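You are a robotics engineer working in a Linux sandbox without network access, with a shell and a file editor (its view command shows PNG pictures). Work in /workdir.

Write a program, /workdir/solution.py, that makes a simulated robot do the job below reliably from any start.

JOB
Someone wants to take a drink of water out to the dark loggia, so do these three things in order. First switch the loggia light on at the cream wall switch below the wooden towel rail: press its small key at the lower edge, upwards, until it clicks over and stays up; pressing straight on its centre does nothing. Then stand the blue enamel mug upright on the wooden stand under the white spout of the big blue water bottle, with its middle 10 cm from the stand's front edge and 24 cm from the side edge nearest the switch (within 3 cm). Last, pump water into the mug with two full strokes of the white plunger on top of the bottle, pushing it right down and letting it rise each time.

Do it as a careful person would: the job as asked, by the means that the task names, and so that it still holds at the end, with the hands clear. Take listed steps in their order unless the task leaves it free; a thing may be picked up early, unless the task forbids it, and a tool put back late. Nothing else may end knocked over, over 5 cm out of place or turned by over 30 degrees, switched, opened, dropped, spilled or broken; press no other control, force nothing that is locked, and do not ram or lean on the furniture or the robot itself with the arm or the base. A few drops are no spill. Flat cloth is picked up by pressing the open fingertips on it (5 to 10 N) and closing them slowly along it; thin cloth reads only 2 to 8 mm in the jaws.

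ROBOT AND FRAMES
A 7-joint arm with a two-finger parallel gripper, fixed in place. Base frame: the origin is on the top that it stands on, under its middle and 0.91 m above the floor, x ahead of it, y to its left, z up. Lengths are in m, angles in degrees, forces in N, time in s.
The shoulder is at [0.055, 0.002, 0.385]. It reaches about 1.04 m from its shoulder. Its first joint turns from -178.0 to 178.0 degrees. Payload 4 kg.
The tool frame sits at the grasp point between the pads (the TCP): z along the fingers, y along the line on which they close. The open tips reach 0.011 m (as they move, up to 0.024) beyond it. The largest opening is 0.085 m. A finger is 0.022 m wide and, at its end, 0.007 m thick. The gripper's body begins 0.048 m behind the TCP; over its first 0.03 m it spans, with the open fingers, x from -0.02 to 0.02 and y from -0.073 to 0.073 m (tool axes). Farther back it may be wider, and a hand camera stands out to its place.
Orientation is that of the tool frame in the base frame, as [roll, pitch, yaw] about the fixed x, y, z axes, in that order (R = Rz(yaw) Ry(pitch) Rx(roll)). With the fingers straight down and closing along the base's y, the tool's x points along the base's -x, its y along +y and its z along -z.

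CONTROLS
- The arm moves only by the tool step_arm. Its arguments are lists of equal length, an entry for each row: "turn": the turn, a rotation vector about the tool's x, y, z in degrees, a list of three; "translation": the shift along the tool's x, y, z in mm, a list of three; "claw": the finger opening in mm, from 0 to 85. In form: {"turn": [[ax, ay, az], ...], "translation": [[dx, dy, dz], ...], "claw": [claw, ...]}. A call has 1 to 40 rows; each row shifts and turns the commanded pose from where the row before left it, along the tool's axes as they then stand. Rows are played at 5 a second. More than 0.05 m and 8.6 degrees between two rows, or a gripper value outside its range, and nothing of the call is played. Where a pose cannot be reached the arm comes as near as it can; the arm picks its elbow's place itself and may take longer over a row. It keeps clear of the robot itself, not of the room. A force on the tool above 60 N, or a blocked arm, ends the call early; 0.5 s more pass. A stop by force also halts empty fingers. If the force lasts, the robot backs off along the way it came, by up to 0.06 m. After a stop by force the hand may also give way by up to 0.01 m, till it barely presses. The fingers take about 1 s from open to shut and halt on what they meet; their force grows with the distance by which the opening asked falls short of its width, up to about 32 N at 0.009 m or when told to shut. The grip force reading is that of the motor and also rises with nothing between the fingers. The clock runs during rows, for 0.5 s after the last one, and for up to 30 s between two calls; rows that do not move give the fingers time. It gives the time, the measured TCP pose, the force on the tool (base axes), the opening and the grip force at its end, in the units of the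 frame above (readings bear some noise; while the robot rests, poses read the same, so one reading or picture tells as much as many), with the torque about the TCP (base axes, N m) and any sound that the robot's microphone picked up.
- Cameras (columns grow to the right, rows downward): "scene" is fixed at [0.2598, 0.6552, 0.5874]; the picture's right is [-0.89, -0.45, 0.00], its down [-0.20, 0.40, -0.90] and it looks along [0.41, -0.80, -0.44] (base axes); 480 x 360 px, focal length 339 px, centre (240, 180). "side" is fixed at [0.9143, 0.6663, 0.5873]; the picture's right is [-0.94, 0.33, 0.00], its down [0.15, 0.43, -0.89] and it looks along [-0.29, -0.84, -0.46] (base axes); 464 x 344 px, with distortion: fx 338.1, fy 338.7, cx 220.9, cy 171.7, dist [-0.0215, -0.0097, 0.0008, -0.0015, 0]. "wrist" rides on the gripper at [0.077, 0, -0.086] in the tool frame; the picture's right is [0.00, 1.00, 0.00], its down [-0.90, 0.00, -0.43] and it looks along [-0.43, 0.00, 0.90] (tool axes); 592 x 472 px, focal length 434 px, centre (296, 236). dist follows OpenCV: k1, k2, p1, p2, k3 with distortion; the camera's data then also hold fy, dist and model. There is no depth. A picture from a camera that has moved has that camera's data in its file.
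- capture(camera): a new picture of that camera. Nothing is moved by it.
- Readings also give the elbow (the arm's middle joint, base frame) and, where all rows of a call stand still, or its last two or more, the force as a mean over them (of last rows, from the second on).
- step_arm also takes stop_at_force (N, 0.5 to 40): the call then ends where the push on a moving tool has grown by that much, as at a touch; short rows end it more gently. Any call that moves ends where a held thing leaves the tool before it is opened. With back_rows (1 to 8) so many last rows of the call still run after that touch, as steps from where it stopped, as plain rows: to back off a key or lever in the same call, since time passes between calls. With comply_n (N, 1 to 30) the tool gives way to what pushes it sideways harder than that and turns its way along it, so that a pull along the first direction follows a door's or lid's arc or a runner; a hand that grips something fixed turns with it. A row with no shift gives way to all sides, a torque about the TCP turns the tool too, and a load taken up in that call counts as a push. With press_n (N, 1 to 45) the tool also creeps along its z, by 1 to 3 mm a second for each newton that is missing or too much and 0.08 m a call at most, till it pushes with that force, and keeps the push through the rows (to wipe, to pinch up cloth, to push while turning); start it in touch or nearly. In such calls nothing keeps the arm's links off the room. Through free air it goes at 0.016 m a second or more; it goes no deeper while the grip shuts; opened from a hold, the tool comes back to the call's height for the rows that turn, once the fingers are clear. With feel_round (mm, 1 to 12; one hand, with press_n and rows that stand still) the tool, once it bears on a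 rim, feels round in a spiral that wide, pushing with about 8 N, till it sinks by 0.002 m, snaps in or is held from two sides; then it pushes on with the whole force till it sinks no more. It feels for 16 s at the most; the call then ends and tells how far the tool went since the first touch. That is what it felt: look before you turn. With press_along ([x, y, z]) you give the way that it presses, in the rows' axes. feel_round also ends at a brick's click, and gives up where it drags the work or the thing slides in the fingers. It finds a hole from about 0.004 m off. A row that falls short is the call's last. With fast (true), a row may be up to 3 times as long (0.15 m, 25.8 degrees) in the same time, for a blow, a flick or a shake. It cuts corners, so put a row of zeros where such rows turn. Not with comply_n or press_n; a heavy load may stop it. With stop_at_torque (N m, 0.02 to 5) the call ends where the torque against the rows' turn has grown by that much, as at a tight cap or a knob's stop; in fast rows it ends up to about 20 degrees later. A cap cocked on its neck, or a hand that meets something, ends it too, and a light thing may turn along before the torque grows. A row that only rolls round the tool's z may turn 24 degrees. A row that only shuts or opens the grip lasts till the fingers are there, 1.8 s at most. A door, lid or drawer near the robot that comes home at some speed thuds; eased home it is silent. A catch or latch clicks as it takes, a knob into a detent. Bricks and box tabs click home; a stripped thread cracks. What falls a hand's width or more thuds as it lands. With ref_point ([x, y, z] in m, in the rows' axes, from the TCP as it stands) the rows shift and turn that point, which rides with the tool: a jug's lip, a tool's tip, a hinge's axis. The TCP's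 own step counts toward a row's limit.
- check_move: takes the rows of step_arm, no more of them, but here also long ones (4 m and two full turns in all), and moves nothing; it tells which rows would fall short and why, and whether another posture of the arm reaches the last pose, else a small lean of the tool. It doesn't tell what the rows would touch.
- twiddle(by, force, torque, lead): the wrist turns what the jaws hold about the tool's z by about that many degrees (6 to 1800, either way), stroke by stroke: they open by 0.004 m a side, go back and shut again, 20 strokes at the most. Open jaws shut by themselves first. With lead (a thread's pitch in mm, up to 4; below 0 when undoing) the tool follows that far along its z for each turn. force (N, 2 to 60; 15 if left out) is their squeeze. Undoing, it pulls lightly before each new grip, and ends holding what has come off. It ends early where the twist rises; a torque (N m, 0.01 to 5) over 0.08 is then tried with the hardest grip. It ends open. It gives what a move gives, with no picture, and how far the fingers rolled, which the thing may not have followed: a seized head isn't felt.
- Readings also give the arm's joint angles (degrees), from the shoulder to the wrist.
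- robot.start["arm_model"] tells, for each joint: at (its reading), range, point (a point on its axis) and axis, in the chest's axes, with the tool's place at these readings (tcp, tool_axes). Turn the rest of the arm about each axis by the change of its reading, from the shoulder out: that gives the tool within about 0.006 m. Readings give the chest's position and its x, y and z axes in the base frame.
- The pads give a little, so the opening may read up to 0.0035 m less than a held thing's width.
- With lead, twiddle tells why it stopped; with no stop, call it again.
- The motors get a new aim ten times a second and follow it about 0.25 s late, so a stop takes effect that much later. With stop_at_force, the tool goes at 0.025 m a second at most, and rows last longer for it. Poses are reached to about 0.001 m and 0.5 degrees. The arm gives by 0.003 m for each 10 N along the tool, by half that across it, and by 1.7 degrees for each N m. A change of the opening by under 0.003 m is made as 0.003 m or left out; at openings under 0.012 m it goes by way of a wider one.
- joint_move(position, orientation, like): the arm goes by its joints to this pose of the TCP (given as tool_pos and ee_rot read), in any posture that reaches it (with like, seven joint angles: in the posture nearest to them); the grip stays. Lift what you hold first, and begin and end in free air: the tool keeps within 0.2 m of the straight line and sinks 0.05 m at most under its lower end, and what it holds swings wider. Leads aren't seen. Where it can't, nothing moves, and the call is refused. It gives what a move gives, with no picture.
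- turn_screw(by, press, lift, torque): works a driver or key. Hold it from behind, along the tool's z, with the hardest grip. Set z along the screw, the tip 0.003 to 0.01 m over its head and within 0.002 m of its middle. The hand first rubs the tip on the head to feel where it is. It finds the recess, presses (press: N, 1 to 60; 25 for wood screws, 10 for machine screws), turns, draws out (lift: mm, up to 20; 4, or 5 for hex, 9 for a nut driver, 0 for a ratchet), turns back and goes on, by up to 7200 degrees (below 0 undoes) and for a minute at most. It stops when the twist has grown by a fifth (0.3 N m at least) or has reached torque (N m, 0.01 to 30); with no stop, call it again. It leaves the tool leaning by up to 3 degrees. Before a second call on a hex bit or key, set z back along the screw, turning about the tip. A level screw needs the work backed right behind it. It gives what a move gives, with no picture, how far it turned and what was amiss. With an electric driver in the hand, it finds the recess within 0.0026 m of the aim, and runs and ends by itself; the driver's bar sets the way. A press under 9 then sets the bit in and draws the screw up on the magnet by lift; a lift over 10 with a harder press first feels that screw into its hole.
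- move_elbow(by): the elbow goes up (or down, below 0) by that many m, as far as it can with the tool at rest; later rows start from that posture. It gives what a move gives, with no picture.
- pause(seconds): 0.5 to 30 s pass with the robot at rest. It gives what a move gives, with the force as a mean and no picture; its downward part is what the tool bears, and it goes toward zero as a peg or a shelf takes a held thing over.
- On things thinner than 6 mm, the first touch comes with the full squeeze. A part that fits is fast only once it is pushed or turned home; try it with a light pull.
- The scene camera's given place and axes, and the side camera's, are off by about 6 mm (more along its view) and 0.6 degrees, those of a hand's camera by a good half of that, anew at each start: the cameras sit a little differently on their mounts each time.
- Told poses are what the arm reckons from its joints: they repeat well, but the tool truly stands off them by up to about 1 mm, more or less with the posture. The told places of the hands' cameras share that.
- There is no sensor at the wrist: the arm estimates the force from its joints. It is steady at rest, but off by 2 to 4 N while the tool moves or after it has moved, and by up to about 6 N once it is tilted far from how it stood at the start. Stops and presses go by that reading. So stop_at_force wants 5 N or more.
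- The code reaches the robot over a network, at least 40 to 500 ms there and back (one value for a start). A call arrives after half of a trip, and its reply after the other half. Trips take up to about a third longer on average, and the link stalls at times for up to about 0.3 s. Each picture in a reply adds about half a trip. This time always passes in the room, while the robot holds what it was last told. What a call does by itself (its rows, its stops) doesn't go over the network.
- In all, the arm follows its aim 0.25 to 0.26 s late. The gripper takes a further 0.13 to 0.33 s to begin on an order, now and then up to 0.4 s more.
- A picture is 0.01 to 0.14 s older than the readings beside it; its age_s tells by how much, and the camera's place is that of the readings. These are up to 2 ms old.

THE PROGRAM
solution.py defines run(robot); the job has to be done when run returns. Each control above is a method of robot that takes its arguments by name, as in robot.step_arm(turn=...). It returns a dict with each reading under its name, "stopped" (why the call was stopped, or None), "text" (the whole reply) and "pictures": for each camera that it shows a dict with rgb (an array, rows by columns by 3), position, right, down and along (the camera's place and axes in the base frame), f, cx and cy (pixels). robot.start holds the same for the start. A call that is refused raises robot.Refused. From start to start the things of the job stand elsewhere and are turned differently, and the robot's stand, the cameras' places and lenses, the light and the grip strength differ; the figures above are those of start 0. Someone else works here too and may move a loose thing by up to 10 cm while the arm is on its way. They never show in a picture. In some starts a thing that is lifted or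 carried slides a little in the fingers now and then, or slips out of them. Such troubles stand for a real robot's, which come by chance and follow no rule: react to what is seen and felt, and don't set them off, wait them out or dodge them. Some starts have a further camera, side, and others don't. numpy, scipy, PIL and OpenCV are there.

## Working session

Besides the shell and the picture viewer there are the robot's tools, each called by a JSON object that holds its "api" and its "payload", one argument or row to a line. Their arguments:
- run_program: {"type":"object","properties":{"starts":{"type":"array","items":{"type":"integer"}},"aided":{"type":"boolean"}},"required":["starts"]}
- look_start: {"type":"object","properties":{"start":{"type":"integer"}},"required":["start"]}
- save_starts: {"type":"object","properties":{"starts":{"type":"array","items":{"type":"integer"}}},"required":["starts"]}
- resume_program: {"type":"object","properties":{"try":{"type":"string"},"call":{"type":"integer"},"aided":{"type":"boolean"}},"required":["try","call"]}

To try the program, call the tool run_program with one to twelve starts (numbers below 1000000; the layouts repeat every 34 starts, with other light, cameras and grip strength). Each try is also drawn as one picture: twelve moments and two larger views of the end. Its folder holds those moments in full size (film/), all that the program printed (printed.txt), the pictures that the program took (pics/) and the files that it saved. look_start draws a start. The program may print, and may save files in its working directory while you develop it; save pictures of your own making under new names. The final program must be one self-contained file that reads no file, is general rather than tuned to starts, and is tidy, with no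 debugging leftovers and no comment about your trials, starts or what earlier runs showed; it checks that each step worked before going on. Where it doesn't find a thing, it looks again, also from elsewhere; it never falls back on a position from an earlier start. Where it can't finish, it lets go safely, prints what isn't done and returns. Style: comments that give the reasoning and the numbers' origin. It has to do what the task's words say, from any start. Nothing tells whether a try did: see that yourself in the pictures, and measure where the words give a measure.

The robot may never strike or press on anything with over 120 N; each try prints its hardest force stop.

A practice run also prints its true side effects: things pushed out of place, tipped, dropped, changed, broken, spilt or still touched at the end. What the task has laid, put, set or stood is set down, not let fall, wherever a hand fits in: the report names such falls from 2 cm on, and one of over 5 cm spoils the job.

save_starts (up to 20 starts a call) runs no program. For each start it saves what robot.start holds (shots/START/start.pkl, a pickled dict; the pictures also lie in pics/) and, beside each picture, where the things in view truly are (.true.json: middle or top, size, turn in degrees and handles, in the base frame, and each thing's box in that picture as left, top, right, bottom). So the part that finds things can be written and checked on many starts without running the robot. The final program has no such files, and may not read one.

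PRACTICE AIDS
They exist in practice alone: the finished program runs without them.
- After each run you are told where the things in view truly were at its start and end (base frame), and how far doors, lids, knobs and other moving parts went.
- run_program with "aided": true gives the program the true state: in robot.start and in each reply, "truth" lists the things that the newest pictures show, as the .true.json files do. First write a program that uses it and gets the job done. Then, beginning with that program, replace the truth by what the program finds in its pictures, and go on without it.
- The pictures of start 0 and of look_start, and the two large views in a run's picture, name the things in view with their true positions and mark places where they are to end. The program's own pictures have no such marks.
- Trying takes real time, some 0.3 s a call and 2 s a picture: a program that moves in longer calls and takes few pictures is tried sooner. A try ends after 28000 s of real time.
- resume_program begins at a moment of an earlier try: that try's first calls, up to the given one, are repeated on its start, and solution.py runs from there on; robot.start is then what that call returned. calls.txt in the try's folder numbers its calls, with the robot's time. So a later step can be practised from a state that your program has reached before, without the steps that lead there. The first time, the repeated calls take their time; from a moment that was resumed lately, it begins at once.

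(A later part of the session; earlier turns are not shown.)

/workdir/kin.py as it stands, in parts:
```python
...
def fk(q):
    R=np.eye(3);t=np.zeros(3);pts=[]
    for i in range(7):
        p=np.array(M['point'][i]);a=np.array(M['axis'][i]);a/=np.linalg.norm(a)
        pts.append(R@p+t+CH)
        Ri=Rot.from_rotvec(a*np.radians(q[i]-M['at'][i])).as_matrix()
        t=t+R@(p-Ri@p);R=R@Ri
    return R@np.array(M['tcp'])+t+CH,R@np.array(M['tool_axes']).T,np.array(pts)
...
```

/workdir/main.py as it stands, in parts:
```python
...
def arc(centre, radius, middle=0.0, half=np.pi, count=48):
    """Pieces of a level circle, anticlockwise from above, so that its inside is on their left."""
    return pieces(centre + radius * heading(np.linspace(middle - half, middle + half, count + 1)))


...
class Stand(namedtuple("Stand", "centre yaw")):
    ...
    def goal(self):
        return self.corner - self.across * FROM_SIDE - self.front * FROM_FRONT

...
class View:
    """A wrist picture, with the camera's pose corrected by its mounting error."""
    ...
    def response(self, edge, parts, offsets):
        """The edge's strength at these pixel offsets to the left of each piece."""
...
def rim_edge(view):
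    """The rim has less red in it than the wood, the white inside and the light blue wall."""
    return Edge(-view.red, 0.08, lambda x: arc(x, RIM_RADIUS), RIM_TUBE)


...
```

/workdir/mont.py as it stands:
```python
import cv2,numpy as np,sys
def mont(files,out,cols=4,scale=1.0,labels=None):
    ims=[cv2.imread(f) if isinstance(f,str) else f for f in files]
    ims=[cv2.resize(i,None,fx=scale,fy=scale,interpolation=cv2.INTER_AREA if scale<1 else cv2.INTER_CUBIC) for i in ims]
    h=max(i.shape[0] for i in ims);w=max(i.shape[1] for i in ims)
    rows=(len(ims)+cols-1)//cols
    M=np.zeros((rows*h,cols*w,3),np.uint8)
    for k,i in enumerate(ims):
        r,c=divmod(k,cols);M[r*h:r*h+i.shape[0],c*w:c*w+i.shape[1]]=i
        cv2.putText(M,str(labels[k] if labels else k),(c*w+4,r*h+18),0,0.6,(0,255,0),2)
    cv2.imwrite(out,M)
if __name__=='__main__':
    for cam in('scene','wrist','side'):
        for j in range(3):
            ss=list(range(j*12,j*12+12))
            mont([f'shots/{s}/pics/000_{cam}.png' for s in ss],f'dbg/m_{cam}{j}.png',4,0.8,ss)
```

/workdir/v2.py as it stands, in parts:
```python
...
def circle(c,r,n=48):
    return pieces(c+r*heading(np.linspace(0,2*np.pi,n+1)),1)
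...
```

{"api": "run_program", "payload": {
  "starts": [137,138,140,141,142,143,144,145,146,147,148,149]
}}

```text
start 137: the program ran to its end; ended at 96 s after 60 calls; force stops 0; side effects: none; picture: runs/010_start137/film.png
truly, at the start (base frame, m): loggia light switch middle [0.897, 0.0, 0.288], slid to -0.0 (shut 0.0, open 0.014); blue enamel mug middle [0.477, -0.114, -0.285], turned 0.0 degrees; water pump cup spot top [0.6, -0.123, -0.325], turned 0.0 degrees; water pump plunger middle [0.6, -0.314, 0.073], slid to -0.0 (shut 0.0, open 0.03)
truly, at the end (base frame, m): loggia light switch middle [0.897, 0.0, 0.302], slid to 0.014 (shut 0.0, open 0.014); blue enamel mug middle [0.607, -0.129, -0.285], turned 9.0 degrees; water pump cup spot top [0.6, -0.123, -0.325], turned 0.0 degrees; water pump plunger middle [0.6, -0.314, 0.073], slid to -0.0 (shut 0.0, open 0.03); used filter cartridge middle [0.13, -0.3, 0.237], turned -180.0 degrees
truly, parts that move: loggia light switch slides from 0 (shut) to 14 (open) mm: -0 at the start, -0 to 14 on the way, 14 at the end; water pump plunger slides from 0 (shut) to 30 (open) mm: -0 at the start, -0 to 30 on the way, -0 at the end
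Done: the light is on, and the mug stands under the spout with two strokes of water.

start 138: the program ran to its end; ended at 120 s after 62 calls; force stops 0; side effects: none; picture: runs/010_start138/film.png
truly, at the start (base frame, m): loggia light switch middle [0.896, 0.05, 0.288], slid to -0.0 (shut 0.0, open 0.014); blue enamel mug middle [0.51, -0.05, -0.285], turned 0.0 degrees; water pump cup spot top [0.6, -0.073, -0.325], turned 0.0 degrees; water pump plunger middle [0.633, -0.25, 0.073], slid to -0.0 (shut 0.0, open 0.03); painted bread board middle [0.085, -0.406, 0.554], turned 141.0 degrees; used filter cartridge middle [0.13, -0.25, 0.237], turned -180.0 degrees; drip water filter middle [0.13, -0.266, 0.15], turned -180.0 degrees
truly, at the end (base frame, m): loggia light switch middle [0.896, 0.05, 0.302], slid to 0.014 (shut 0.0, open 0.014); blue enamel mug middle [0.607, -0.059, -0.285], turned 111.0 degrees; water pump cup spot top [0.6, -0.073, -0.325], turned 0.0 degrees; water pump plunger middle [0.633, -0.25, 0.073], slid to -0.0 (shut 0.0, open 0.03)
truly, parts that move: loggia light switch slides from 0 (shut) to 14 (open) mm: -0 at the start, -0 to 14 on the way, 14 at the end; water pump plunger slides from 0 (shut) to 30 (open) mm: -0 at the start, -0 to 30 on the way, -0 at the end
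Done: the light is on, and the mug stands under the spout with two strokes of water.

start 140: the program ran to its end; ended at 100 s after 60 calls; force stops 0; side effects: none; picture: runs/010_start140/film.png
truly, at the start (base frame, m): loggia light switch middle [0.896, 0.05, 0.288], slid to -0.0 (shut 0.0, open 0.014); blue enamel mug middle [0.477, -0.068, -0.285], turned 0.0 degrees; water pump cup spot top [0.6, -0.073, -0.325], turned 0.0 degrees; water pump plunger middle [0.6, -0.268, 0.073], slid to -0.0 (shut 0.0, open 0.03)
truly, at the end (base frame, m): loggia light switch middle [0.896, 0.05, 0.302], slid to 0.014 (shut 0.0, open 0.014); blue enamel mug middle [0.608, -0.08, -0.285], turned 11.0 degrees; water pump cup spot top [0.6, -0.073, -0.325], turned 0.0 degrees; water pump plunger middle [0.6, -0.268, 0.073], slid to -0.0 (shut 0.0, open 0.03); used filter cartridge middle [0.13, -0.25, 0.237], turned -180.0 degrees
truly, parts that move: loggia light switch slides from 0 (shut) to 14 (open) mm: -0 at the start, -0 to 14 on the way, 14 at the end; water pump plunger slides from 0 (shut) to 30 (open) mm: -0 at the start, -0 to 30 on the way, -0 at the end
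Done: the light is on, and the mug stands under the spout with two strokes of water.

start 141: the program ran to its end; ended at 106 s after 64 calls; force stops 0; side effects: none; picture: runs/010_start141/film.png
truly, at the start (base frame, m): loggia light switch middle [0.946, 0.05, 0.288], slid to -0.0 (shut 0.0, open 0.014); blue enamel mug middle [0.557, -0.05, -0.285], turned 0.0 degrees; water pump cup spot top [0.65, -0.073, -0.325], turned 0.0 degrees; water pump plunger middle [0.68, -0.25, 0.073], slid to -0.0 (shut 0.0, open 0.03)
truly, at the end (base frame, m): loggia light switch middle [0.946, 0.05, 0.302], slid to 0.014 (shut 0.0, open 0.014); blue enamel mug middle [0.66, -0.059, -0.285], turned 100.0 degrees; water pump cup spot top [0.65, -0.073, -0.325], turned 0.0 degrees; water pump plunger middle [0.68, -0.25, 0.073], slid to -0.0 (shut 0.0, open 0.03)
truly, parts that move: loggia light switch slides from 0 (shut) to 14 (open) mm: -0 at the start, -0 to 14 on the way, 14 at the end; water pump plunger slides from 0 (shut) to 30 (open) mm: -0 at the start, -0 to 30 on the way, -0 at the end
Done: the light is on, and the mug stands under the spout with two strokes of water.

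start 142: the program ran to its end; ended at 115 s after 71 calls; force stops 0; side effects: none; picture: runs/010_start142/film.png
truly, at the start (base frame, m): loggia light switch middle [0.846, 0.0, 0.288], slid to -0.0 (shut 0.0, open 0.014); blue enamel mug middle [0.446, -0.1, -0.285], turned 0.0 degrees; water pump cup spot top [0.55, -0.123, -0.325], turned 0.0 degrees; water pump plunger middle [0.569, -0.3, 0.073], slid to -0.0 (shut 0.0, open 0.03); painted bread board middle [0.035, -0.456, 0.554], turned 141.0 degrees; used filter cartridge middle [0.08, -0.3, 0.237], turned -180.0 degrees; drip water filter middle [0.08, -0.316, 0.15], turned -180.0 degrees; green jug middle [0.061, -0.289, 0.075], turned 150.0 degrees
truly, at the end (base frame, m): loggia light switch middle [0.846, 0.0, 0.302], slid to 0.014 (shut 0.0, open 0.014); blue enamel mug middle [0.557, -0.113, -0.285], turned 82.0 degrees; water pump cup spot top [0.55, -0.123, -0.325], turned 0.0 degrees; water pump plunger middle [0.569, -0.3, 0.073], slid to -0.0 (shut 0.0, open 0.03); used filter cartridge middle [0.08, -0.3, 0.237], turned -180.0 degrees
truly, parts that move: loggia light switch slides from 0 (shut) to 14 (open) mm: -0 at the start, -0 to 14 on the way, 14 at the end; water pump plunger slides from 0 (shut) to 30 (open) mm: -0 at the start, -0 to 30 on the way, -0 at the end
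Done: the light is on, and the mug stands under the spout with two strokes of water.

start 143: the program ran to its end; ended at 105 s after 63 calls; force stops 0; side effects: none; picture: runs/010_start143/film.png
truly, at the start (base frame, m): loggia light switch middle [0.897, 0.0, 0.288], slid to -0.0 (shut 0.0, open 0.014); blue enamel mug middle [0.49, -0.1, -0.285], turned 0.0 degrees; water pump cup spot top [0.6, -0.123, -0.325], turned 0.0 degrees; water pump plunger middle [0.613, -0.3, 0.073], slid to -0.0 (shut 0.0, open 0.03)
truly, at the end (base frame, m): loggia light switch middle [0.897, 0.0, 0.302], slid to 0.014 (shut 0.0, open 0.014); blue enamel mug middle [0.608, -0.113, -0.285], turned 52.0 degrees; water pump cup spot top [0.6, -0.123, -0.325], turned 0.0 degrees; water pump plunger middle [0.613, -0.3, 0.073], slid to -0.0 (shut 0.0, open 0.03); used filter cartridge middle [0.13, -0.3, 0.237], turned -180.0 degrees
truly, parts that move: loggia light switch slides from 0 (shut) to 14 (open) mm: -0 at the start, -0 to 14 on the way, 14 at the end; water pump plunger slides from 0 (shut) to 30 (open) mm: -0 at the start, -0 to 30 on the way, -0 at the end
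Done: the light is on, and the mug stands under the spout with two strokes of water.

start 144: the program ran to its end; ended at 111 s after 58 calls; force stops 0; side effects: none; picture: runs/010_start144/film.png
truly, at the start (base frame, m): loggia light switch middle [0.897, 0.0, 0.288], slid to -0.0 (shut 0.0, open 0.014); blue enamel mug middle [0.494, -0.1, -0.285], turned 0.0 degrees; water pump cup spot top [0.6, -0.123, -0.325], turned 0.0 degrees; water pump plunger middle [0.617, -0.3, 0.073], slid to -0.0 (shut 0.0, open 0.03); used filter cartridge middle [0.13, -0.3, 0.237], turned -180.0 degrees; painted bread board middle [0.085, -0.456, 0.554], turned 141.0 degrees
truly, at the end (base frame, m): loggia light switch middle [0.897, 0.0, 0.302], slid to 0.014 (shut 0.0, open 0.014); blue enamel mug middle [0.609, -0.115, -0.285], turned 71.0 degrees; water pump cup spot top [0.6, -0.123, -0.325], turned 0.0 degrees; water pump plunger middle [0.617, -0.3, 0.073], slid to -0.0 (shut 0.0, open 0.03); used filter cartridge middle [0.13, -0.3, 0.237], turned -180.0 degrees
truly, parts that move: loggia light switch slides from 0 (shut) to 14 (open) mm: -0 at the start, -0 to 14 on the way, 14 at the end; water pump plunger slides from 0 (shut) to 30 (open) mm: -0 at the start, -0 to 30 on the way, -0 at the end
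Done: the light is on, and the mug stands under the spout with two strokes of water.

start 145: the program ran to its end; ended at 99 s after 62 calls; force stops 0; side effects: none; picture: runs/010_start145/film.png
truly, at the start (base frame, m): loggia light switch middle [0.896, 0.0, 0.288], slid to -0.0 (shut 0.0, open 0.014); blue enamel mug middle [0.477, -0.081, -0.285], turned 0.0 degrees; water pump cup spot top [0.6, -0.123, -0.325], turned 0.0 degrees; water pump plunger middle [0.6, -0.281, 0.073], slid to -0.0 (shut 0.0, open 0.03)
truly, at the end (base frame, m): loggia light switch middle [0.896, 0.0, 0.302], slid to 0.014 (shut 0.0, open 0.014); blue enamel mug middle [0.61, -0.116, -0.285], turned 0.0 degrees; water pump cup spot top [0.6, -0.123, -0.325], turned 0.0 degrees; water pump plunger middle [0.6, -0.281, 0.073], slid to -0.0 (shut 0.0, open 0.03); used filter cartridge middle [0.13, -0.3, 0.237], turned -180.0 degrees
truly, parts that move: loggia light switch slides from 0 (shut) to 14 (open) mm: -0 at the start, -0 to 14 on the way, 14 at the end; water pump plunger slides from 0 (shut) to 30 (open) mm: -0 at the start, -0 to 30 on the way, -0 at the end
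Done: the light is on, and the mug stands under the spout with two strokes of water.

start 146: the program ran to its end; ended at 107 s after 56 calls; force stops 0; side effects: none; picture: runs/010_start146/film.png
truly, at the start (base frame, m): loggia light switch middle [0.896, 0.0, 0.288], slid to -0.0 (shut 0.0, open 0.014); blue enamel mug middle [0.477, -0.112, -0.285], turned 0.0 degrees; water pump cup spot top [0.6, -0.123, -0.325], turned 0.0 degrees; water pump plunger middle [0.6, -0.312, 0.073], slid to -0.0 (shut 0.0, open 0.03)
truly, at the end (base frame, m): loggia light switch middle [0.896, 0.0, 0.302], slid to 0.014 (shut 0.0, open 0.014); blue enamel mug middle [0.607, -0.128, -0.285], turned 9.0 degrees; water pump cup spot top [0.6, -0.123, -0.325], turned 0.0 degrees; water pump plunger middle [0.6, -0.312, 0.073], slid to -0.0 (shut 0.0, open 0.03); used filter cartridge middle [0.13, -0.3, 0.237], turned -180.0 degrees
truly, parts that move: loggia light switch slides from 0 (shut) to 14 (open) mm: -0 at the start, -0 to 14 on the way, 14 at the end; water pump plunger slides from 0 (shut) to 30 (open) mm: -0 at the start, -0 to 30 on the way, -0 at the end
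Done: the light is on, and the mug stands under the spout with two strokes of water.

start 147: the program ran to its end; ended at 98 s after 60 calls; force stops 0; side effects: none; picture: runs/010_start147/film.png
truly, at the start (base frame, m): loggia light switch middle [0.896, 0.0, 0.288], slid to -0.0 (shut 0.0, open 0.014); blue enamel mug middle [0.503, -0.1, -0.285], turned 0.0 degrees; water pump cup spot top [0.6, -0.123, -0.325], turned 0.0 degrees; water pump plunger middle [0.626, -0.3, 0.073], slid to -0.0 (shut 0.0, open 0.03)
truly, at the end (base frame, m): loggia light switch middle [0.896, 0.0, 0.302], slid to 0.014 (shut 0.0, open 0.014); blue enamel mug middle [0.607, -0.11, -0.285], turned 101.0 degrees; water pump cup spot top [0.6, -0.123, -0.325], turned 0.0 degrees; water pump plunger middle [0.626, -0.3, 0.073], slid to -0.0 (shut 0.0, open 0.03); used filter cartridge middle [0.13, -0.3, 0.237], turned -180.0 degrees
truly, parts that move: loggia light switch slides from 0 (shut) to 14 (open) mm: -0 at the start, -0 to 14 on the way, 14 at the end; water pump plunger slides from 0 (shut) to 30 (open) mm: -0 at the start, -0 to 30 on the way, -0 at the end
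Done: the light is on, and the mug stands under the spout with two strokes of water.

start 148: the program ran to its end; ended at 109 s after 58 calls; force stops 0; side effects: none; picture: runs/010_start148/film.png
truly, at the start (base frame, m): loggia light switch middle [0.846, 0.05, 0.288], slid to -0.0 (shut 0.0, open 0.014); blue enamel mug middle [0.427, -0.069, -0.285], turned 0.0 degrees; water pump cup spot top [0.55, -0.073, -0.325], turned 0.0 degrees; water pump plunger middle [0.55, -0.269, 0.073], slid to -0.0 (shut 0.0, open 0.03); painted bread board middle [0.035, -0.406, 0.554], turned 141.0 degrees; used filter cartridge middle [0.08, -0.25, 0.237], turned -180.0 degrees
truly, at the end (base frame, m): loggia light switch middle [0.846, 0.05, 0.302], slid to 0.014 (shut 0.0, open 0.014); blue enamel mug middle [0.559, -0.078, -0.285], turned 19.0 degrees; water pump cup spot top [0.55, -0.073, -0.325], turned 0.0 degrees; water pump plunger middle [0.55, -0.269, 0.073], slid to -0.0 (shut 0.0, open 0.03); used filter cartridge middle [0.08, -0.25, 0.237], turned -180.0 degrees
truly, parts that move: loggia light switch slides from 0 (shut) to 14 (open) mm: -0 at the start, -0 to 14 on the way, 14 at the end; water pump plunger slides from 0 (shut) to 30 (open) mm: -0 at the start, -0 to 30 on the way, -0 at the end
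Done: the light is on, and the mug stands under the spout with two strokes of water.

start 149: the program ran to its end; ended at 224 s after 125 calls; force stops 0; side effects: none; picture: runs/010_start149/film.png
truly, at the start (base frame, m): loggia light switch middle [0.897, 0.0, 0.288], slid to -0.0 (shut 0.0, open 0.014); blue enamel mug middle [0.477, -0.12, -0.285], turned 0.0 degrees; water pump cup spot top [0.6, -0.123, -0.325], turned 0.0 degrees; water pump plunger middle [0.6, -0.32, 0.073], slid to -0.0 (shut 0.0, open 0.03)
truly, at the end (base frame, m): loggia light switch middle [0.897, 0.0, 0.302], slid to 0.014 (shut 0.0, open 0.014); blue enamel mug middle [0.609, -0.127, -0.285], turned 10.0 degrees; water pump cup spot top [0.6, -0.123, -0.325], turned 0.0 degrees; water pump plunger middle [0.6, -0.32, 0.073], slid to -0.0 (shut 0.0, open 0.03)
truly, parts that move: loggia light switch slides from 0 (shut) to 14 (open) mm: -0 at the start, -0 to 14 on the way, 14 at the end; water pump plunger slides from 0 (shut) to 30 (open) mm: -0 at the start, -0 to 30 on the way, -0 at the end
Done: the light is on, and the mug stands under the spout with two strokes of water.
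```

```bash
cd /workdir && cat > lg.py <<'E'
import pickle,sys,glob,numpy as np
np.set_printoptions(precision=4,suppress=True,linewidth=250)
def load(d): return pickle.load(open(d+'/log.pkl','rb'))
def show(d,a=0,b=999):
    n=0
    for e in load(d):
        if 'reply' in e:
            n+=1;r=e['reply']
            if e['kind']=='capture' or not a<=n<=b: continue
            k=e['args'];print(n,r['time_s'],e['kind'][:5],len(k.get('claw',[])),k.get('claw',[0])[0],r['tool_pos'],'F',r['contact_force'],'w',r['gripper_width'],np.round(r['joint angles']).astype(int),r.get('heard') or '',(r['stopped'] or '')[:70])
        elif a<=n<=b: print('   ',e['kind'],e['result'],e['shares'])
if __name__=='__main__': show(sys.argv[1],*map(int,sys.argv[2:]))
E
python lg.py runs/010_start149 17 104 | cut -c1-200 | grep -v -e find_stand -e find_pump
```

```text
17 33.7 step_ 11 85 [0.54, -0.1619, 0.3838] F [-2.3, -2.4, 2.8] w 0.0853 [-35  18 -16  93  -1  53  21]  
    find_mug (array([ 0.4679, -0.1216, -0.2443]), np.float64(0.0)) [[92]]
    plan_move (array([ 0.6021, -0.1332, -0.2443]), 1, np.float64(1.571177422019171), np.float64(1.745710347218604)) []
19 38.5 step_ 14 44 [0.4285, -0.0136, 0.1644] F [-1.7, -1.0, 3.9] w 0.0444 [  5  38 -18 117  49  48  30]  
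20 41.2 step_ 10 44 [0.428, -0.075, -0.1555] F [-1.1, -1.2, 1.7] w 0.0444 [ 14  83   6 105  98  18 -21]  
    find_rim_closely [ 0.463  -0.1191 -0.2475] [[94]]
22 43.0 step_ 3 44 [0.4241, -0.0895, -0.1951] F [-1.0, -2.3, 4.2] w 0.0444 [ 11  89   6 101 104  20 -26]  
    find_rim_closely [ 0.4628 -0.1196 -0.2471] [[81]]
24 45.6 step_ 7 44 [0.4244, -0.1004, -0.2194] F [-1.4, 0.8, 2.9] w 0.0444 [  9  92   5  98 108  21 -29]  
    find_rim_closely [ 0.4624 -0.1197 -0.2468] [[75]]
26 48.3 step_ 8 44 [0.4234, -0.1151, -0.2496] F [-0.2, -0.2, 3.6] w 0.0444 [  8  96   6  94 108  20 -28]  
    find_rim_closely None [[38]]
28 50.9 step_ 7 44 [0.423, -0.0728, -0.1582] F [-2.3, -2.0, 0.4] w 0.0444 [ 14  84   6 106  99  19 -24]  
29 53.6 step_ 10 44 [0.4226, -0.0141, 0.1608] F [-2.2, 1.7, 1.3] w 0.0444 [  6  38 -16 118  48  47  30]  
30 57.2 step_ 14 85 [0.5391, -0.161, 0.379] F [-1.5, -1.9, 2.7] w 0.0853 [-33  18 -14  94  -3  52  23]  
    find_mug (array([ 0.4683, -0.1215, -0.2423]), np.float64(0.0)) [[92]]
    plan_move (array([ 0.6024, -0.1321, -0.2423]), 1, np.float64(1.572658222128851), np.float64(1.747191147328284)) []
32 62.0 step_ 14 44 [0.4284, -0.0148, 0.1662] F [-1.2, -1.6, 2.6] w 0.0444 [  5  37 -17 117  48  48  31]  
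33 64.7 step_ 10 44 [0.4283, -0.0742, -0.1538] F [-1.4, -1.2, 3.1] w 0.0444 [ 15  83   8 105  97  16 -22]  
    find_rim_closely [ 0.4624 -0.1194 -0.2474] [[96]]
35 66.7 step_ 3 44 [0.4243, -0.0901, -0.1949] F [-2.2, -0.7, 1.2] w 0.0444 [ 11  89   6 102 108  19 -30]  
    find_rim_closely [ 0.4626 -0.1197 -0.2471] [[81]]
37 69.3 step_ 7 44 [0.4225, -0.1012, -0.2196] F [-0.6, -0.4, 3.2] w 0.0444 [ 10  92   7  98 108  19 -29]  
    find_rim_closely [ 0.4627 -0.1195 -0.2466] [[73]]
39 72.3 step_ 8 44 [0.4237, -0.1156, -0.2493] F [-0.1, 2.1, 4.8] w 0.0444 [  8  96   7  94 109  19 -29]  
    find_rim_closely None [[38]]
41 74.7 step_ 6 44 [0.4239, -0.0734, -0.1586] F [-1.7, -2.6, 3.1] w 0.0444 [ 14  84   7 106 101  17 -25]  
42 77.5 step_ 10 44 [0.4237, -0.0123, 0.162] F [-0.7, -1.9, 2.5] w 0.0444 [  7  37 -15 118  48  46  30]  
43 81.0 step_ 14 85 [0.5396, -0.1599, 0.38] F [0.0, -1.2, 2.9] w 0.0848 [-32  18 -12  94  -3  52  23]  
    find_mug (array([ 0.4679, -0.122 , -0.2442]), np.float64(0.0)) [[94]]
    plan_move (array([ 0.6028, -0.1328, -0.2442]), 1, np.float64(1.572634825465463), np.float64(1.747167750664896)) []
45 85.7 step_ 14 44 [0.4281, -0.0157, 0.1639] F [-1.9, -1.1, 1.0] w 0.0448 [  6  37 -16 117  48  47  31]  
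46 88.5 step_ 10 44 [0.4285, -0.0767, -0.1555] F [-0.6, 0.9, 2.6] w 0.0448 [ 16  84  10 105  98  14 -24]  
    find_rim_closely [ 0.4626 -0.1193 -0.2478] [[96]]
48 90.2 step_ 3 44 [0.4239, -0.0898, -0.1952] F [-2.1, -1.2, 2.5] w 0.0448 [ 13  89   8 102 106  17 -30]  
    find_rim_closely [ 0.4626 -0.1195 -0.2471] [[81]]
50 92.7 step_ 7 44 [0.423, -0.1014, -0.2196] F [0.2, -1.4, 1.2] w 0.0448 [ 12  92   8  99 110  17 -33]  
    find_rim_closely [ 0.4626 -0.1195 -0.2466] [[75]]
52 95.5 step_ 8 44 [0.4236, -0.1153, -0.2494] F [-2.4, -0.3, 4.6] w 0.0448 [ 10  96   8  94 111  17 -32]  
    find_rim_closely None [[33]]
54 97.9 step_ 6 44 [0.4241, -0.0729, -0.1588] F [-1.2, -1.0, 1.9] w 0.0448 [ 17  84  10 106  99  14 -25]  
55 100.6 step_ 10 44 [0.4218, -0.0129, 0.161] F [-0.3, 0.8, 2.3] w 0.0448 [  8  37 -14 119  48  45  30]  
56 104.1 step_ 14 85 [0.5396, -0.16, 0.3783] F [-1.1, -1.4, 2.4] w 0.0848 [-30  18 -11  94  -4  52  22]  
    find_mug (array([ 0.4682, -0.1217, -0.2433]), np.float64(0.0)) [[88]]
    plan_move (array([ 0.6022, -0.1323, -0.2433]), 1, np.float64(1.5736001967587019), np.float64(1.7481331219581349)) []
58 108.8 step_ 14 44 [0.4278, -0.0155, 0.165] F [-0.8, -1.0, 5.1] w 0.0448 [  7  37 -15 118  48  46  32]  
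59 111.5 step_ 10 44 [0.428, -0.0757, -0.1546] F [-0.1, -0.5, 2.9] w 0.0448 [ 17  83  11 105  96  13 -22]  
    find_rim_closely [ 0.4628 -0.1191 -0.2478] [[98]]
61 113.3 step_ 3 44 [0.4235, -0.0895, -0.1957] F [-1.1, -0.9, 1.0] w 0.0448 [ 13  89   8 102 108  17 -32]  
    find_rim_closely [ 0.4627 -0.1195 -0.2473] [[88]]
63 115.9 step_ 7 44 [0.4239, -0.1013, -0.22] F [0.2, 0.8, 3.7] w 0.0448 [ 11  92   8  99 110  18 -32]  
    find_rim_closely [ 0.4625 -0.1192 -0.2466] [[81]]
65 118.6 step_ 8 44 [0.4244, -0.1153, -0.2489] F [0.1, -0.7, 4.4] w 0.0448 [ 10  96   9  94 109  17 -30]  
    find_rim_closely None [[35]]
67 121.2 step_ 7 44 [0.4242, -0.073, -0.158] F [0.9, 0.1, 2.5] w 0.0448 [ 17  84  10 106  99  14 -26]  
68 123.9 step_ 10 44 [0.4243, -0.0122, 0.1617] F [-1.0, -0.9, 2.7] w 0.0448 [  7  37 -15 118  47  46  32]  
69 127.5 step_ 14 85 [0.5383, -0.1606, 0.3796] F [-0.3, -1.9, 2.4] w 0.0848 [-31  17 -11  94  -4  52  23]  
    find_mug (array([ 0.4679, -0.1217, -0.243 ]), np.float64(0.0)) [[96]]
    plan_move (array([ 0.6023, -0.1325, -0.243 ]), 1, np.float64(1.573177128347085), np.float64(1.747710053546518)) []
71 132.2 step_ 14 44 [0.4276, -0.0153, 0.1647] F [-1.0, -0.2, 3.4] w 0.0448 [  7  37 -15 118  48  47  31]  
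72 135.0 step_ 10 44 [0.4294, -0.0749, -0.1547] F [-0.8, -1.8, 1.7] w 0.0448 [ 19  84  13 106  99  11 -27]  
    find_rim_closely [ 0.4628 -0.1192 -0.2478] [[96]]
74 136.7 step_ 3 44 [0.4239, -0.0899, -0.1948] F [-2.7, 0.6, 3.2] w 0.0448 [ 14  89  10 102 106  15 -32]  
    find_rim_closely [ 0.4625 -0.1195 -0.2472] [[79]]
76 139.4 step_ 7 44 [0.424, -0.1018, -0.2206] F [0.5, -1.9, 4.0] w 0.0448 [ 12  92   9  98 109  16 -32]  
    find_rim_closely [ 0.4626 -0.1194 -0.2468] [[79]]
78 142.2 step_ 8 44 [0.4238, -0.1154, -0.2491] F [-2.4, 0.1, 2.7] w 0.0448 [ 10  96  10  94 111  16 -33]  
    find_rim_closely None [[33]]
80 144.6 step_ 6 44 [0.4238, -0.073, -0.158] F [-1.3, -1.7, 3.4] w 0.0448 [ 18  84  12 106 102  13 -30]  
81 147.3 step_ 10 44 [0.424, -0.0129, 0.1613] F [-2.1, -1.1, 1.8] w 0.0448 [  7  37 -15 118  47  46  31]  
82 150.9 step_ 14 85 [0.5389, -0.1609, 0.3795] F [-1.1, -0.5, 2.0] w 0.0848 [-32  18 -12  94  -4  52  23]  
    find_mug (array([ 0.4684, -0.1213, -0.2432]), np.float64(0.0)) [[85]]
    plan_move (array([ 0.6026, -0.1319, -0.2432]), 1, np.float64(1.572662520606265), np.float64(1.747195445805698)) []
84 155.6 step_ 14 44 [0.4299, -0.0144, 0.164] F [-0.2, -0.5, 2.4] w 0.0448 [  7  37 -15 118  48  46  31]  
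85 158.5 step_ 10 44 [0.4279, -0.0744, -0.1547] F [-0.2, -1.8, 2.3] w 0.0448 [ 18  84  12 106  98  13 -25]  
    find_rim_closely [ 0.4626 -0.1192 -0.2478] [[98]]
87 160.2 step_ 3 44 [0.4241, -0.0905, -0.1955] F [-0.5, -0.1, 2.6] w 0.0448 [ 13  89   9 102 107  16 -31]  
    find_rim_closely [ 0.4627 -0.1195 -0.247 ] [[83]]
89 162.9 step_ 7 44 [0.4236, -0.1002, -0.2192] F [0.4, 0.8, 2.4] w 0.0448 [ 13  92   9  99 109  16 -33]  
    find_rim_closely [ 0.4626 -0.1194 -0.2466] [[75]]
91 165.7 step_ 8 44 [0.4236, -0.1158, -0.2503] F [-2.1, -1.7, 3.6] w 0.0448 [ 10  96   9  94 110  16 -32]  
    find_rim_closely [ 0.4625 -0.1206 -0.2467] [[44]]
93 168.0 step_ 2 0 [0.4231, -0.1161, -0.2496] F [-0.7, -1.4, 2.3] w 0.0072 [ 10  96   9  94 111  17 -33]  
94 169.7 step_ 5 0 [0.423, -0.1165, -0.2349] F [-1.9, 0.2, -0.4] w 0.0072 [ 10  94   9  96 111  17 -33]  
95 172.9 step_ 12 0 [0.558, -0.1326, -0.2345] F [-1.8, 0.4, 3.7] w 0.0072 [ 1 94  2 76 76 23 26]  
96 175.7 step_ 13 0 [0.5588, -0.1334, -0.2494] F [-1.6, -2.0, 4.0] w 0.0072 [ 1 96  3 74 76 23 25]  stopped in row 11: the force on the tool changed by as much as was ask
97 177.5 step_ 2 44 [0.5578, -0.1323, -0.2493] F [-0.1, -3.2, 2.3] w 0.0444 [ 1 96  2 73 75 24 26]  
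98 179.6 step_ 7 44 [0.5513, -0.0906, -0.1579] F [0.4, 0.4, 2.4] w 0.0444 [ 5 84  1 87 74 25 24]  
99 182.3 step_ 10 44 [0.5499, -0.0314, 0.1609] F [0.3, -1.1, 2.1] w 0.0444 [  0  45 -18  99  50  52  50]  
100 186.1 step_ 15 85 [0.539, -0.1601, 0.379] F [-0.1, 0.5, 3.5] w 0.0848 [-34  18 -15  94  -2  52  21]  
    find_mug (array([ 0.6015, -0.1308, -0.2431]), np.float64(0.17453292519943295)) [[88]]
102 189.5 step_ 8 0 [0.6053, -0.3199, 0.1869] F [0.5, 0.0, 2.6] w 0.0 [-34  56  -8  59   8  66  26]  
    plunger_is_up True [[75]]
    find_mug (array([ 0.6003, -0.1321, -0.2431]), np.float64(0.24434609527920614)) [[94]]
104 192.3 step_ 3 0 [0.6059, -0.3195, 0.1459] F [0.2, 0.2, 3.5] w 0.0 [-34  59  -8  60   8  62  26]  
```

```bash
cd /workdir && mkdir -p logs && for d in runs/010_*; do cp $d/log.pkl logs/$(basename $d).pkl; done; cat > t9.py <<'E'
import pickle,glob,numpy as np,cv2
import main as M
from mont import mont
ims=[];lab=[]
for f in sorted(glob.glob('logs/010*.pkl')):
    L=pickle.load(open(f,'rb'));err=np.zeros(4);k=0
    for i,e in enumerate(L):
        if e['kind']=='find_mount_error' and e['result'] is not None: err=e['result']
        if e['kind']=='plan_move':k=0
        if e['kind']=='find_rim_closely':
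            if k==0: rim=e['result']
            k+=1
            if k==4:
                p=L[i-1]['pic'];v=M.View(p,err);I=p['rgb'][...,::-1].copy()
                off=np.arange(-2,2.1,.25);st,mid,left=v.response(M.rim_edge(v),M.arc(rim,M.RIM_RADIUS),off)
                for q,s in zip(mid,st.max(1)): cv2.circle(I,(int(q[0]+.5),int(q[1]+.5)),2,(0,255,0) if s>.08 else (0,0,255),-1)
                ims.append(I[200:,230:]);lab.append(f[-7:-4]+' '+str(e['shares']));break
mont(ims,'dbg/a.png',4,1.2,lab)
E
python t9.py
```

```text
(no output)
```

View /workdir/dbg/a.png

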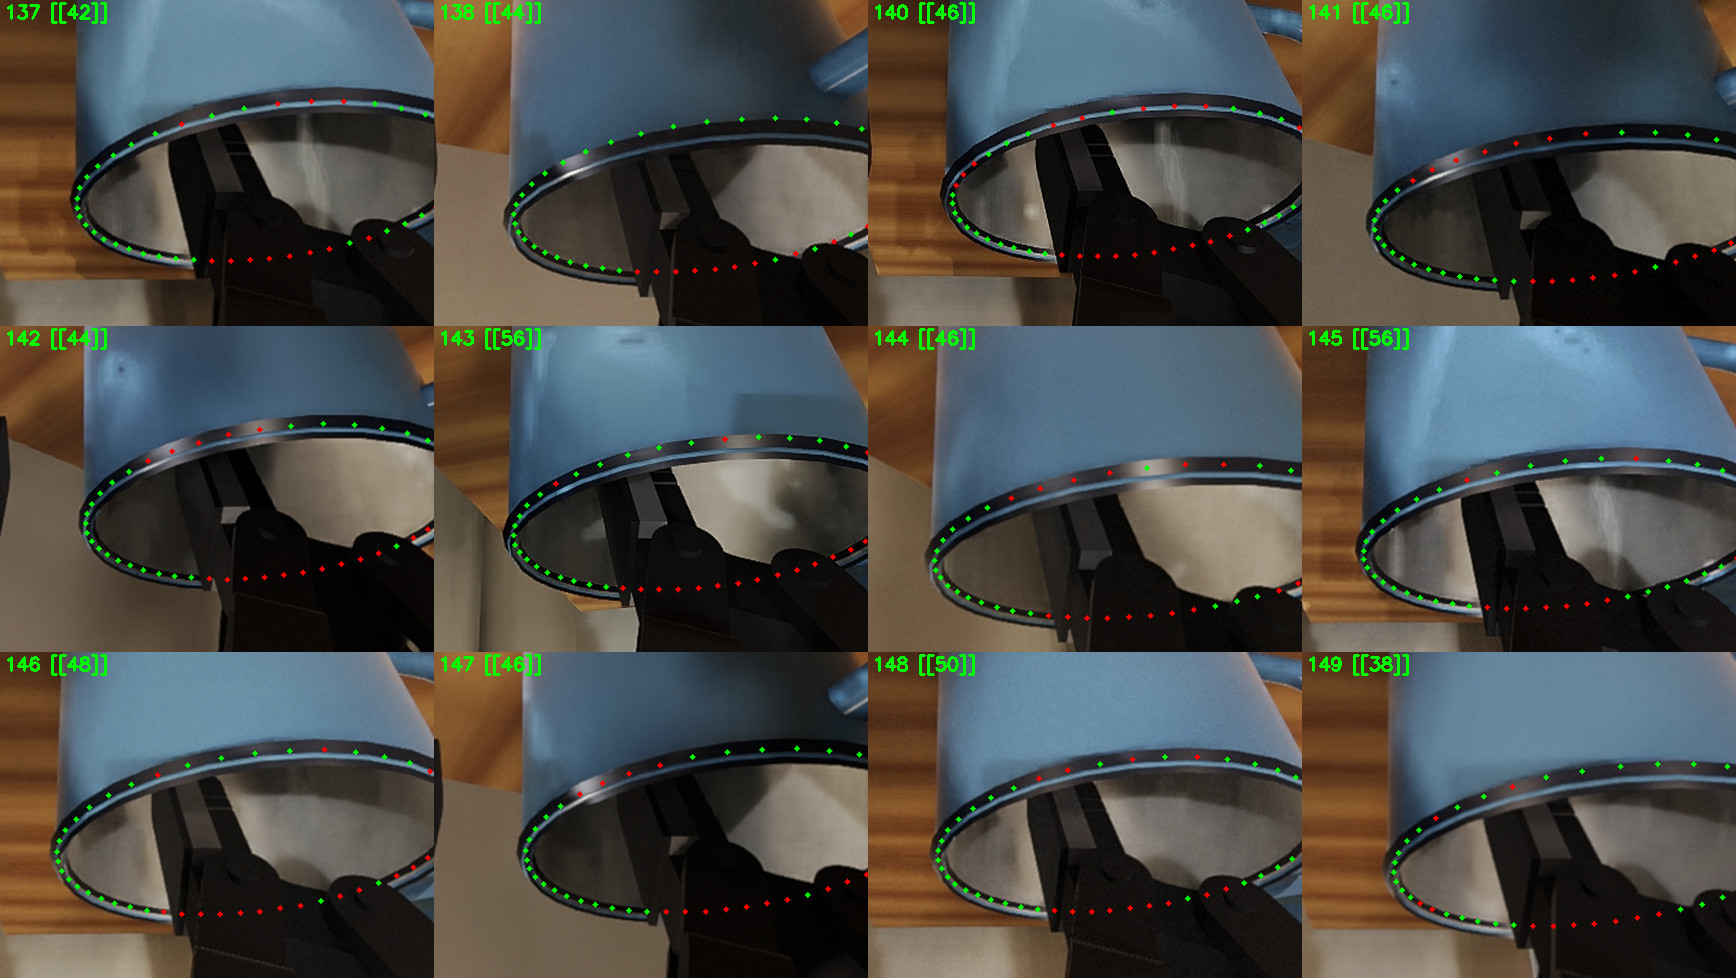

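```bash
cd /workdir && cat > st.py <<'E'
import pickle,glob,sys,numpy as np,collections,re
import kin
np.set_printoptions(precision=3,suppress=True,linewidth=250)
S=collections.defaultdict(list)
for f in sorted(sum([glob.glob(a) for a in sys.argv[1:]],[])):
    L=pickle.load(open(f,'rb'));k=0;goal=None;cl=[];notes=[];F=0;strokes=[];n=0;last=None
    for e in L:
        if e['kind']=='find_stand' and e['result'] is not None: goal=e['result'][0]+[0,.115,0]
    for i,e in enumerate(L):
        K=e['kind']
        if K=='plan_move':k=0;notes.append('plan%+d:%d>%d'%(e['result'][1],*np.round(np.degrees(e['result'][2:]))))
        if 'result' in e and K!='plan_move':
            if K=='find_rim_closely':K+=str(k);k+=1
            if e['result'] is None or (K=='plunger_is_up' and not e['result']): notes.append('no:'+K[5:]+str(e['shares'][-1:]))
            elif e['shares']: S[K].append(e['shares'][-1])
        if 'reply' in e and K!='capture':
            r=e['reply'];_,_,P=kin.fk(r['joint angles'])
            pts=np.concatenate([np.linspace(P[1],P[3],10)[3:],np.linspace(P[3],P[5],10),np.linspace(P[5],r['tool_pos'],8)])
            cnt=np.hypot(np.maximum(pts[:,0]-(goal[0]-.35),0),np.maximum(pts[:,2],0)).min()
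            flt=np.hypot(np.maximum(np.linalg.norm(pts[:,:2]-(goal[:2]+[-.47,-.19]),axis=1)-.1,0),np.maximum(pts[:,2]-.32,0)).min()
            wall=(pts[:,1]-(goal[1]-.35)).min()
            cl.append([cnt,flt,wall]);F=max(F,np.linalg.norm(r['contact_force']))
            if r.get('heard'):notes.append(str(r['heard']))
            if r['stopped']:
                notes.append('stop@%.3f'%r['tool_pos'][2] if 'force on the tool changed' in r['stopped'] else r['stopped'][:60])
            if last is not None and np.linalg.norm(last['contact_force'])>12 and r['tool_pos'][2]>last['tool_pos'][2]+.01: notes.append('bottom%.4f/%s'%(last['tool_pos'][2],np.round(last['contact_force']).astype(int).tolist()))
            last=r
    print(re.findall(r'start(\d+)',f)[0],np.min(cl,0),'Fmax',round(F),' '.join(notes))
for k,v in S.items(): print(k,'min',np.min(v,0),'median',np.median(v,0),len(v))
E
python st.py 'logs/010*'; python - <<'E'
import pickle
for i in (0,34,1,35,2,36): s=pickle.load(open(f'/workdir/shots/{i}/start.pkl','rb'));print(i,s['tool_pos'],s['joint angles'])
E
```

```text
137 [0.172 0.183 0.158] Fmax 33 click plan+1:90>100 stop@-0.249 bottom0.1069/[-8, 7, 29] bottom0.1069/[-9, 8, 31]
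138 [0.225 0.17  0.171] Fmax 41 click plan+1:20>130 stop@-0.250 bottom0.1055/[-13, 7, 37] bottom0.1055/[-16, 6, 37]
140 [0.171 0.175 0.158] Fmax 39 click plan+1:90>100 stop@-0.249 bottom0.1051/[-11, 7, 32] bottom0.1052/[-13, 7, 36]
141 [0.223 0.163 0.172] Fmax 43 click plan+1:30>130 stop@-0.250 bottom0.1072/[-16, 6, 39] bottom0.1072/[-17, 7, 39]
142 [0.208 0.175 0.172] Fmax 42 click plan+1:40>120 plan+1:40>120 stop@-0.250 bottom0.1065/[-13, 9, 39] bottom0.1065/[-11, 8, 40]
143 [0.183 0.179 0.176] Fmax 46 click plan+1:70>120 stop@-0.252 bottom0.1057/[-15, 8, 43] bottom0.1057/[-14, 6, 38]
144 [0.199 0.179 0.173] Fmax 30 click plan+1:50>120 stop@-0.251 bottom0.1069/[-12, 6, 27] bottom0.1069/[-8, 4, 27]
145 [0.172 0.185 0.191] Fmax 40 click plan+1:90>90 stop@-0.249 bottom0.1051/[-13, 7, 36] bottom0.1052/[-15, 8, 36]
146 [0.171 0.181 0.157] Fmax 25 click plan+1:90>100 stop@-0.249 bottom0.1070/[-5, 6, 20] bottom0.1070/[-6, 4, 24]
147 [0.227 0.181 0.175] Fmax 33 click plan+1:20>120 stop@-0.250 bottom0.1067/[-10, 6, 30] bottom0.1066/[-13, 8, 30]
148 [0.172 0.171 0.152] Fmax 33 click plan+1:90>110 stop@-0.249 bottom0.1067/[-10, 5, 28] bottom0.1067/[-10, 5, 31]
149 [0.162 0.19  0.154] Fmax 35 click plan+1:90>100 no:rim_closely3[[38]] plan+1:90>100 no:rim_closely3[[38]] plan+1:90>100 no:rim_closely3[[33]] plan+1:90>100 no:rim_closely3[[35]] plan+1:90>100 no:rim_closely3[[33]] plan+1:90>100 stop@-0.249 bottom0.1085/[-10, 2, 30] bottom0.1082/[-12, 6, 32]
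find_stand min [65] median [71.] 54
find_mount_error min [90] median [100.] 24
find_slot min [100] median [100.] 24
find_pump min [ 81 100  31  80] median [100. 100.  56. 100.] 42
find_mug min [62] median [92.] 78
find_rim_closely0 min [79] median [96.] 18
find_rim_closely1 min [73] median [81.] 18
find_rim_closely2 min [69] median [77.] 17
find_rim_closely3 min [42] median [46.] 12
plunger_is_up min [69] median [78.] 36
0 [0.3765, -0.0046, 0.4434] [-115.2, -32.4, -71.4, 97.4, -30.6, 93.4, -135.1]
34 [0.3766, 0.0085, 0.4788] [-112.0, -29.6, -71.2, 91.4, -28.2, 97.8, -140.8]
1 [0.367, -0.0821, 0.5167] [-12.3, 0.5, 2.9, 85.7, 0.0, 93.7, -164.8]
35 [0.2825, -0.3627, 0.4213] [-55.7, 16.0, 4.0, 84.7, -1.1, 79.4, -120.2]
2 [0.3257, -0.3245, 0.4277] [-48.0, 15.1, 3.8, 84.8, -1.0, 80.2, -128.2]
36 [0.2638, -0.2684, 0.4869] [-49.0, 3.0, 4.3, 88.6, -0.2, 88.4, -126.6]
```

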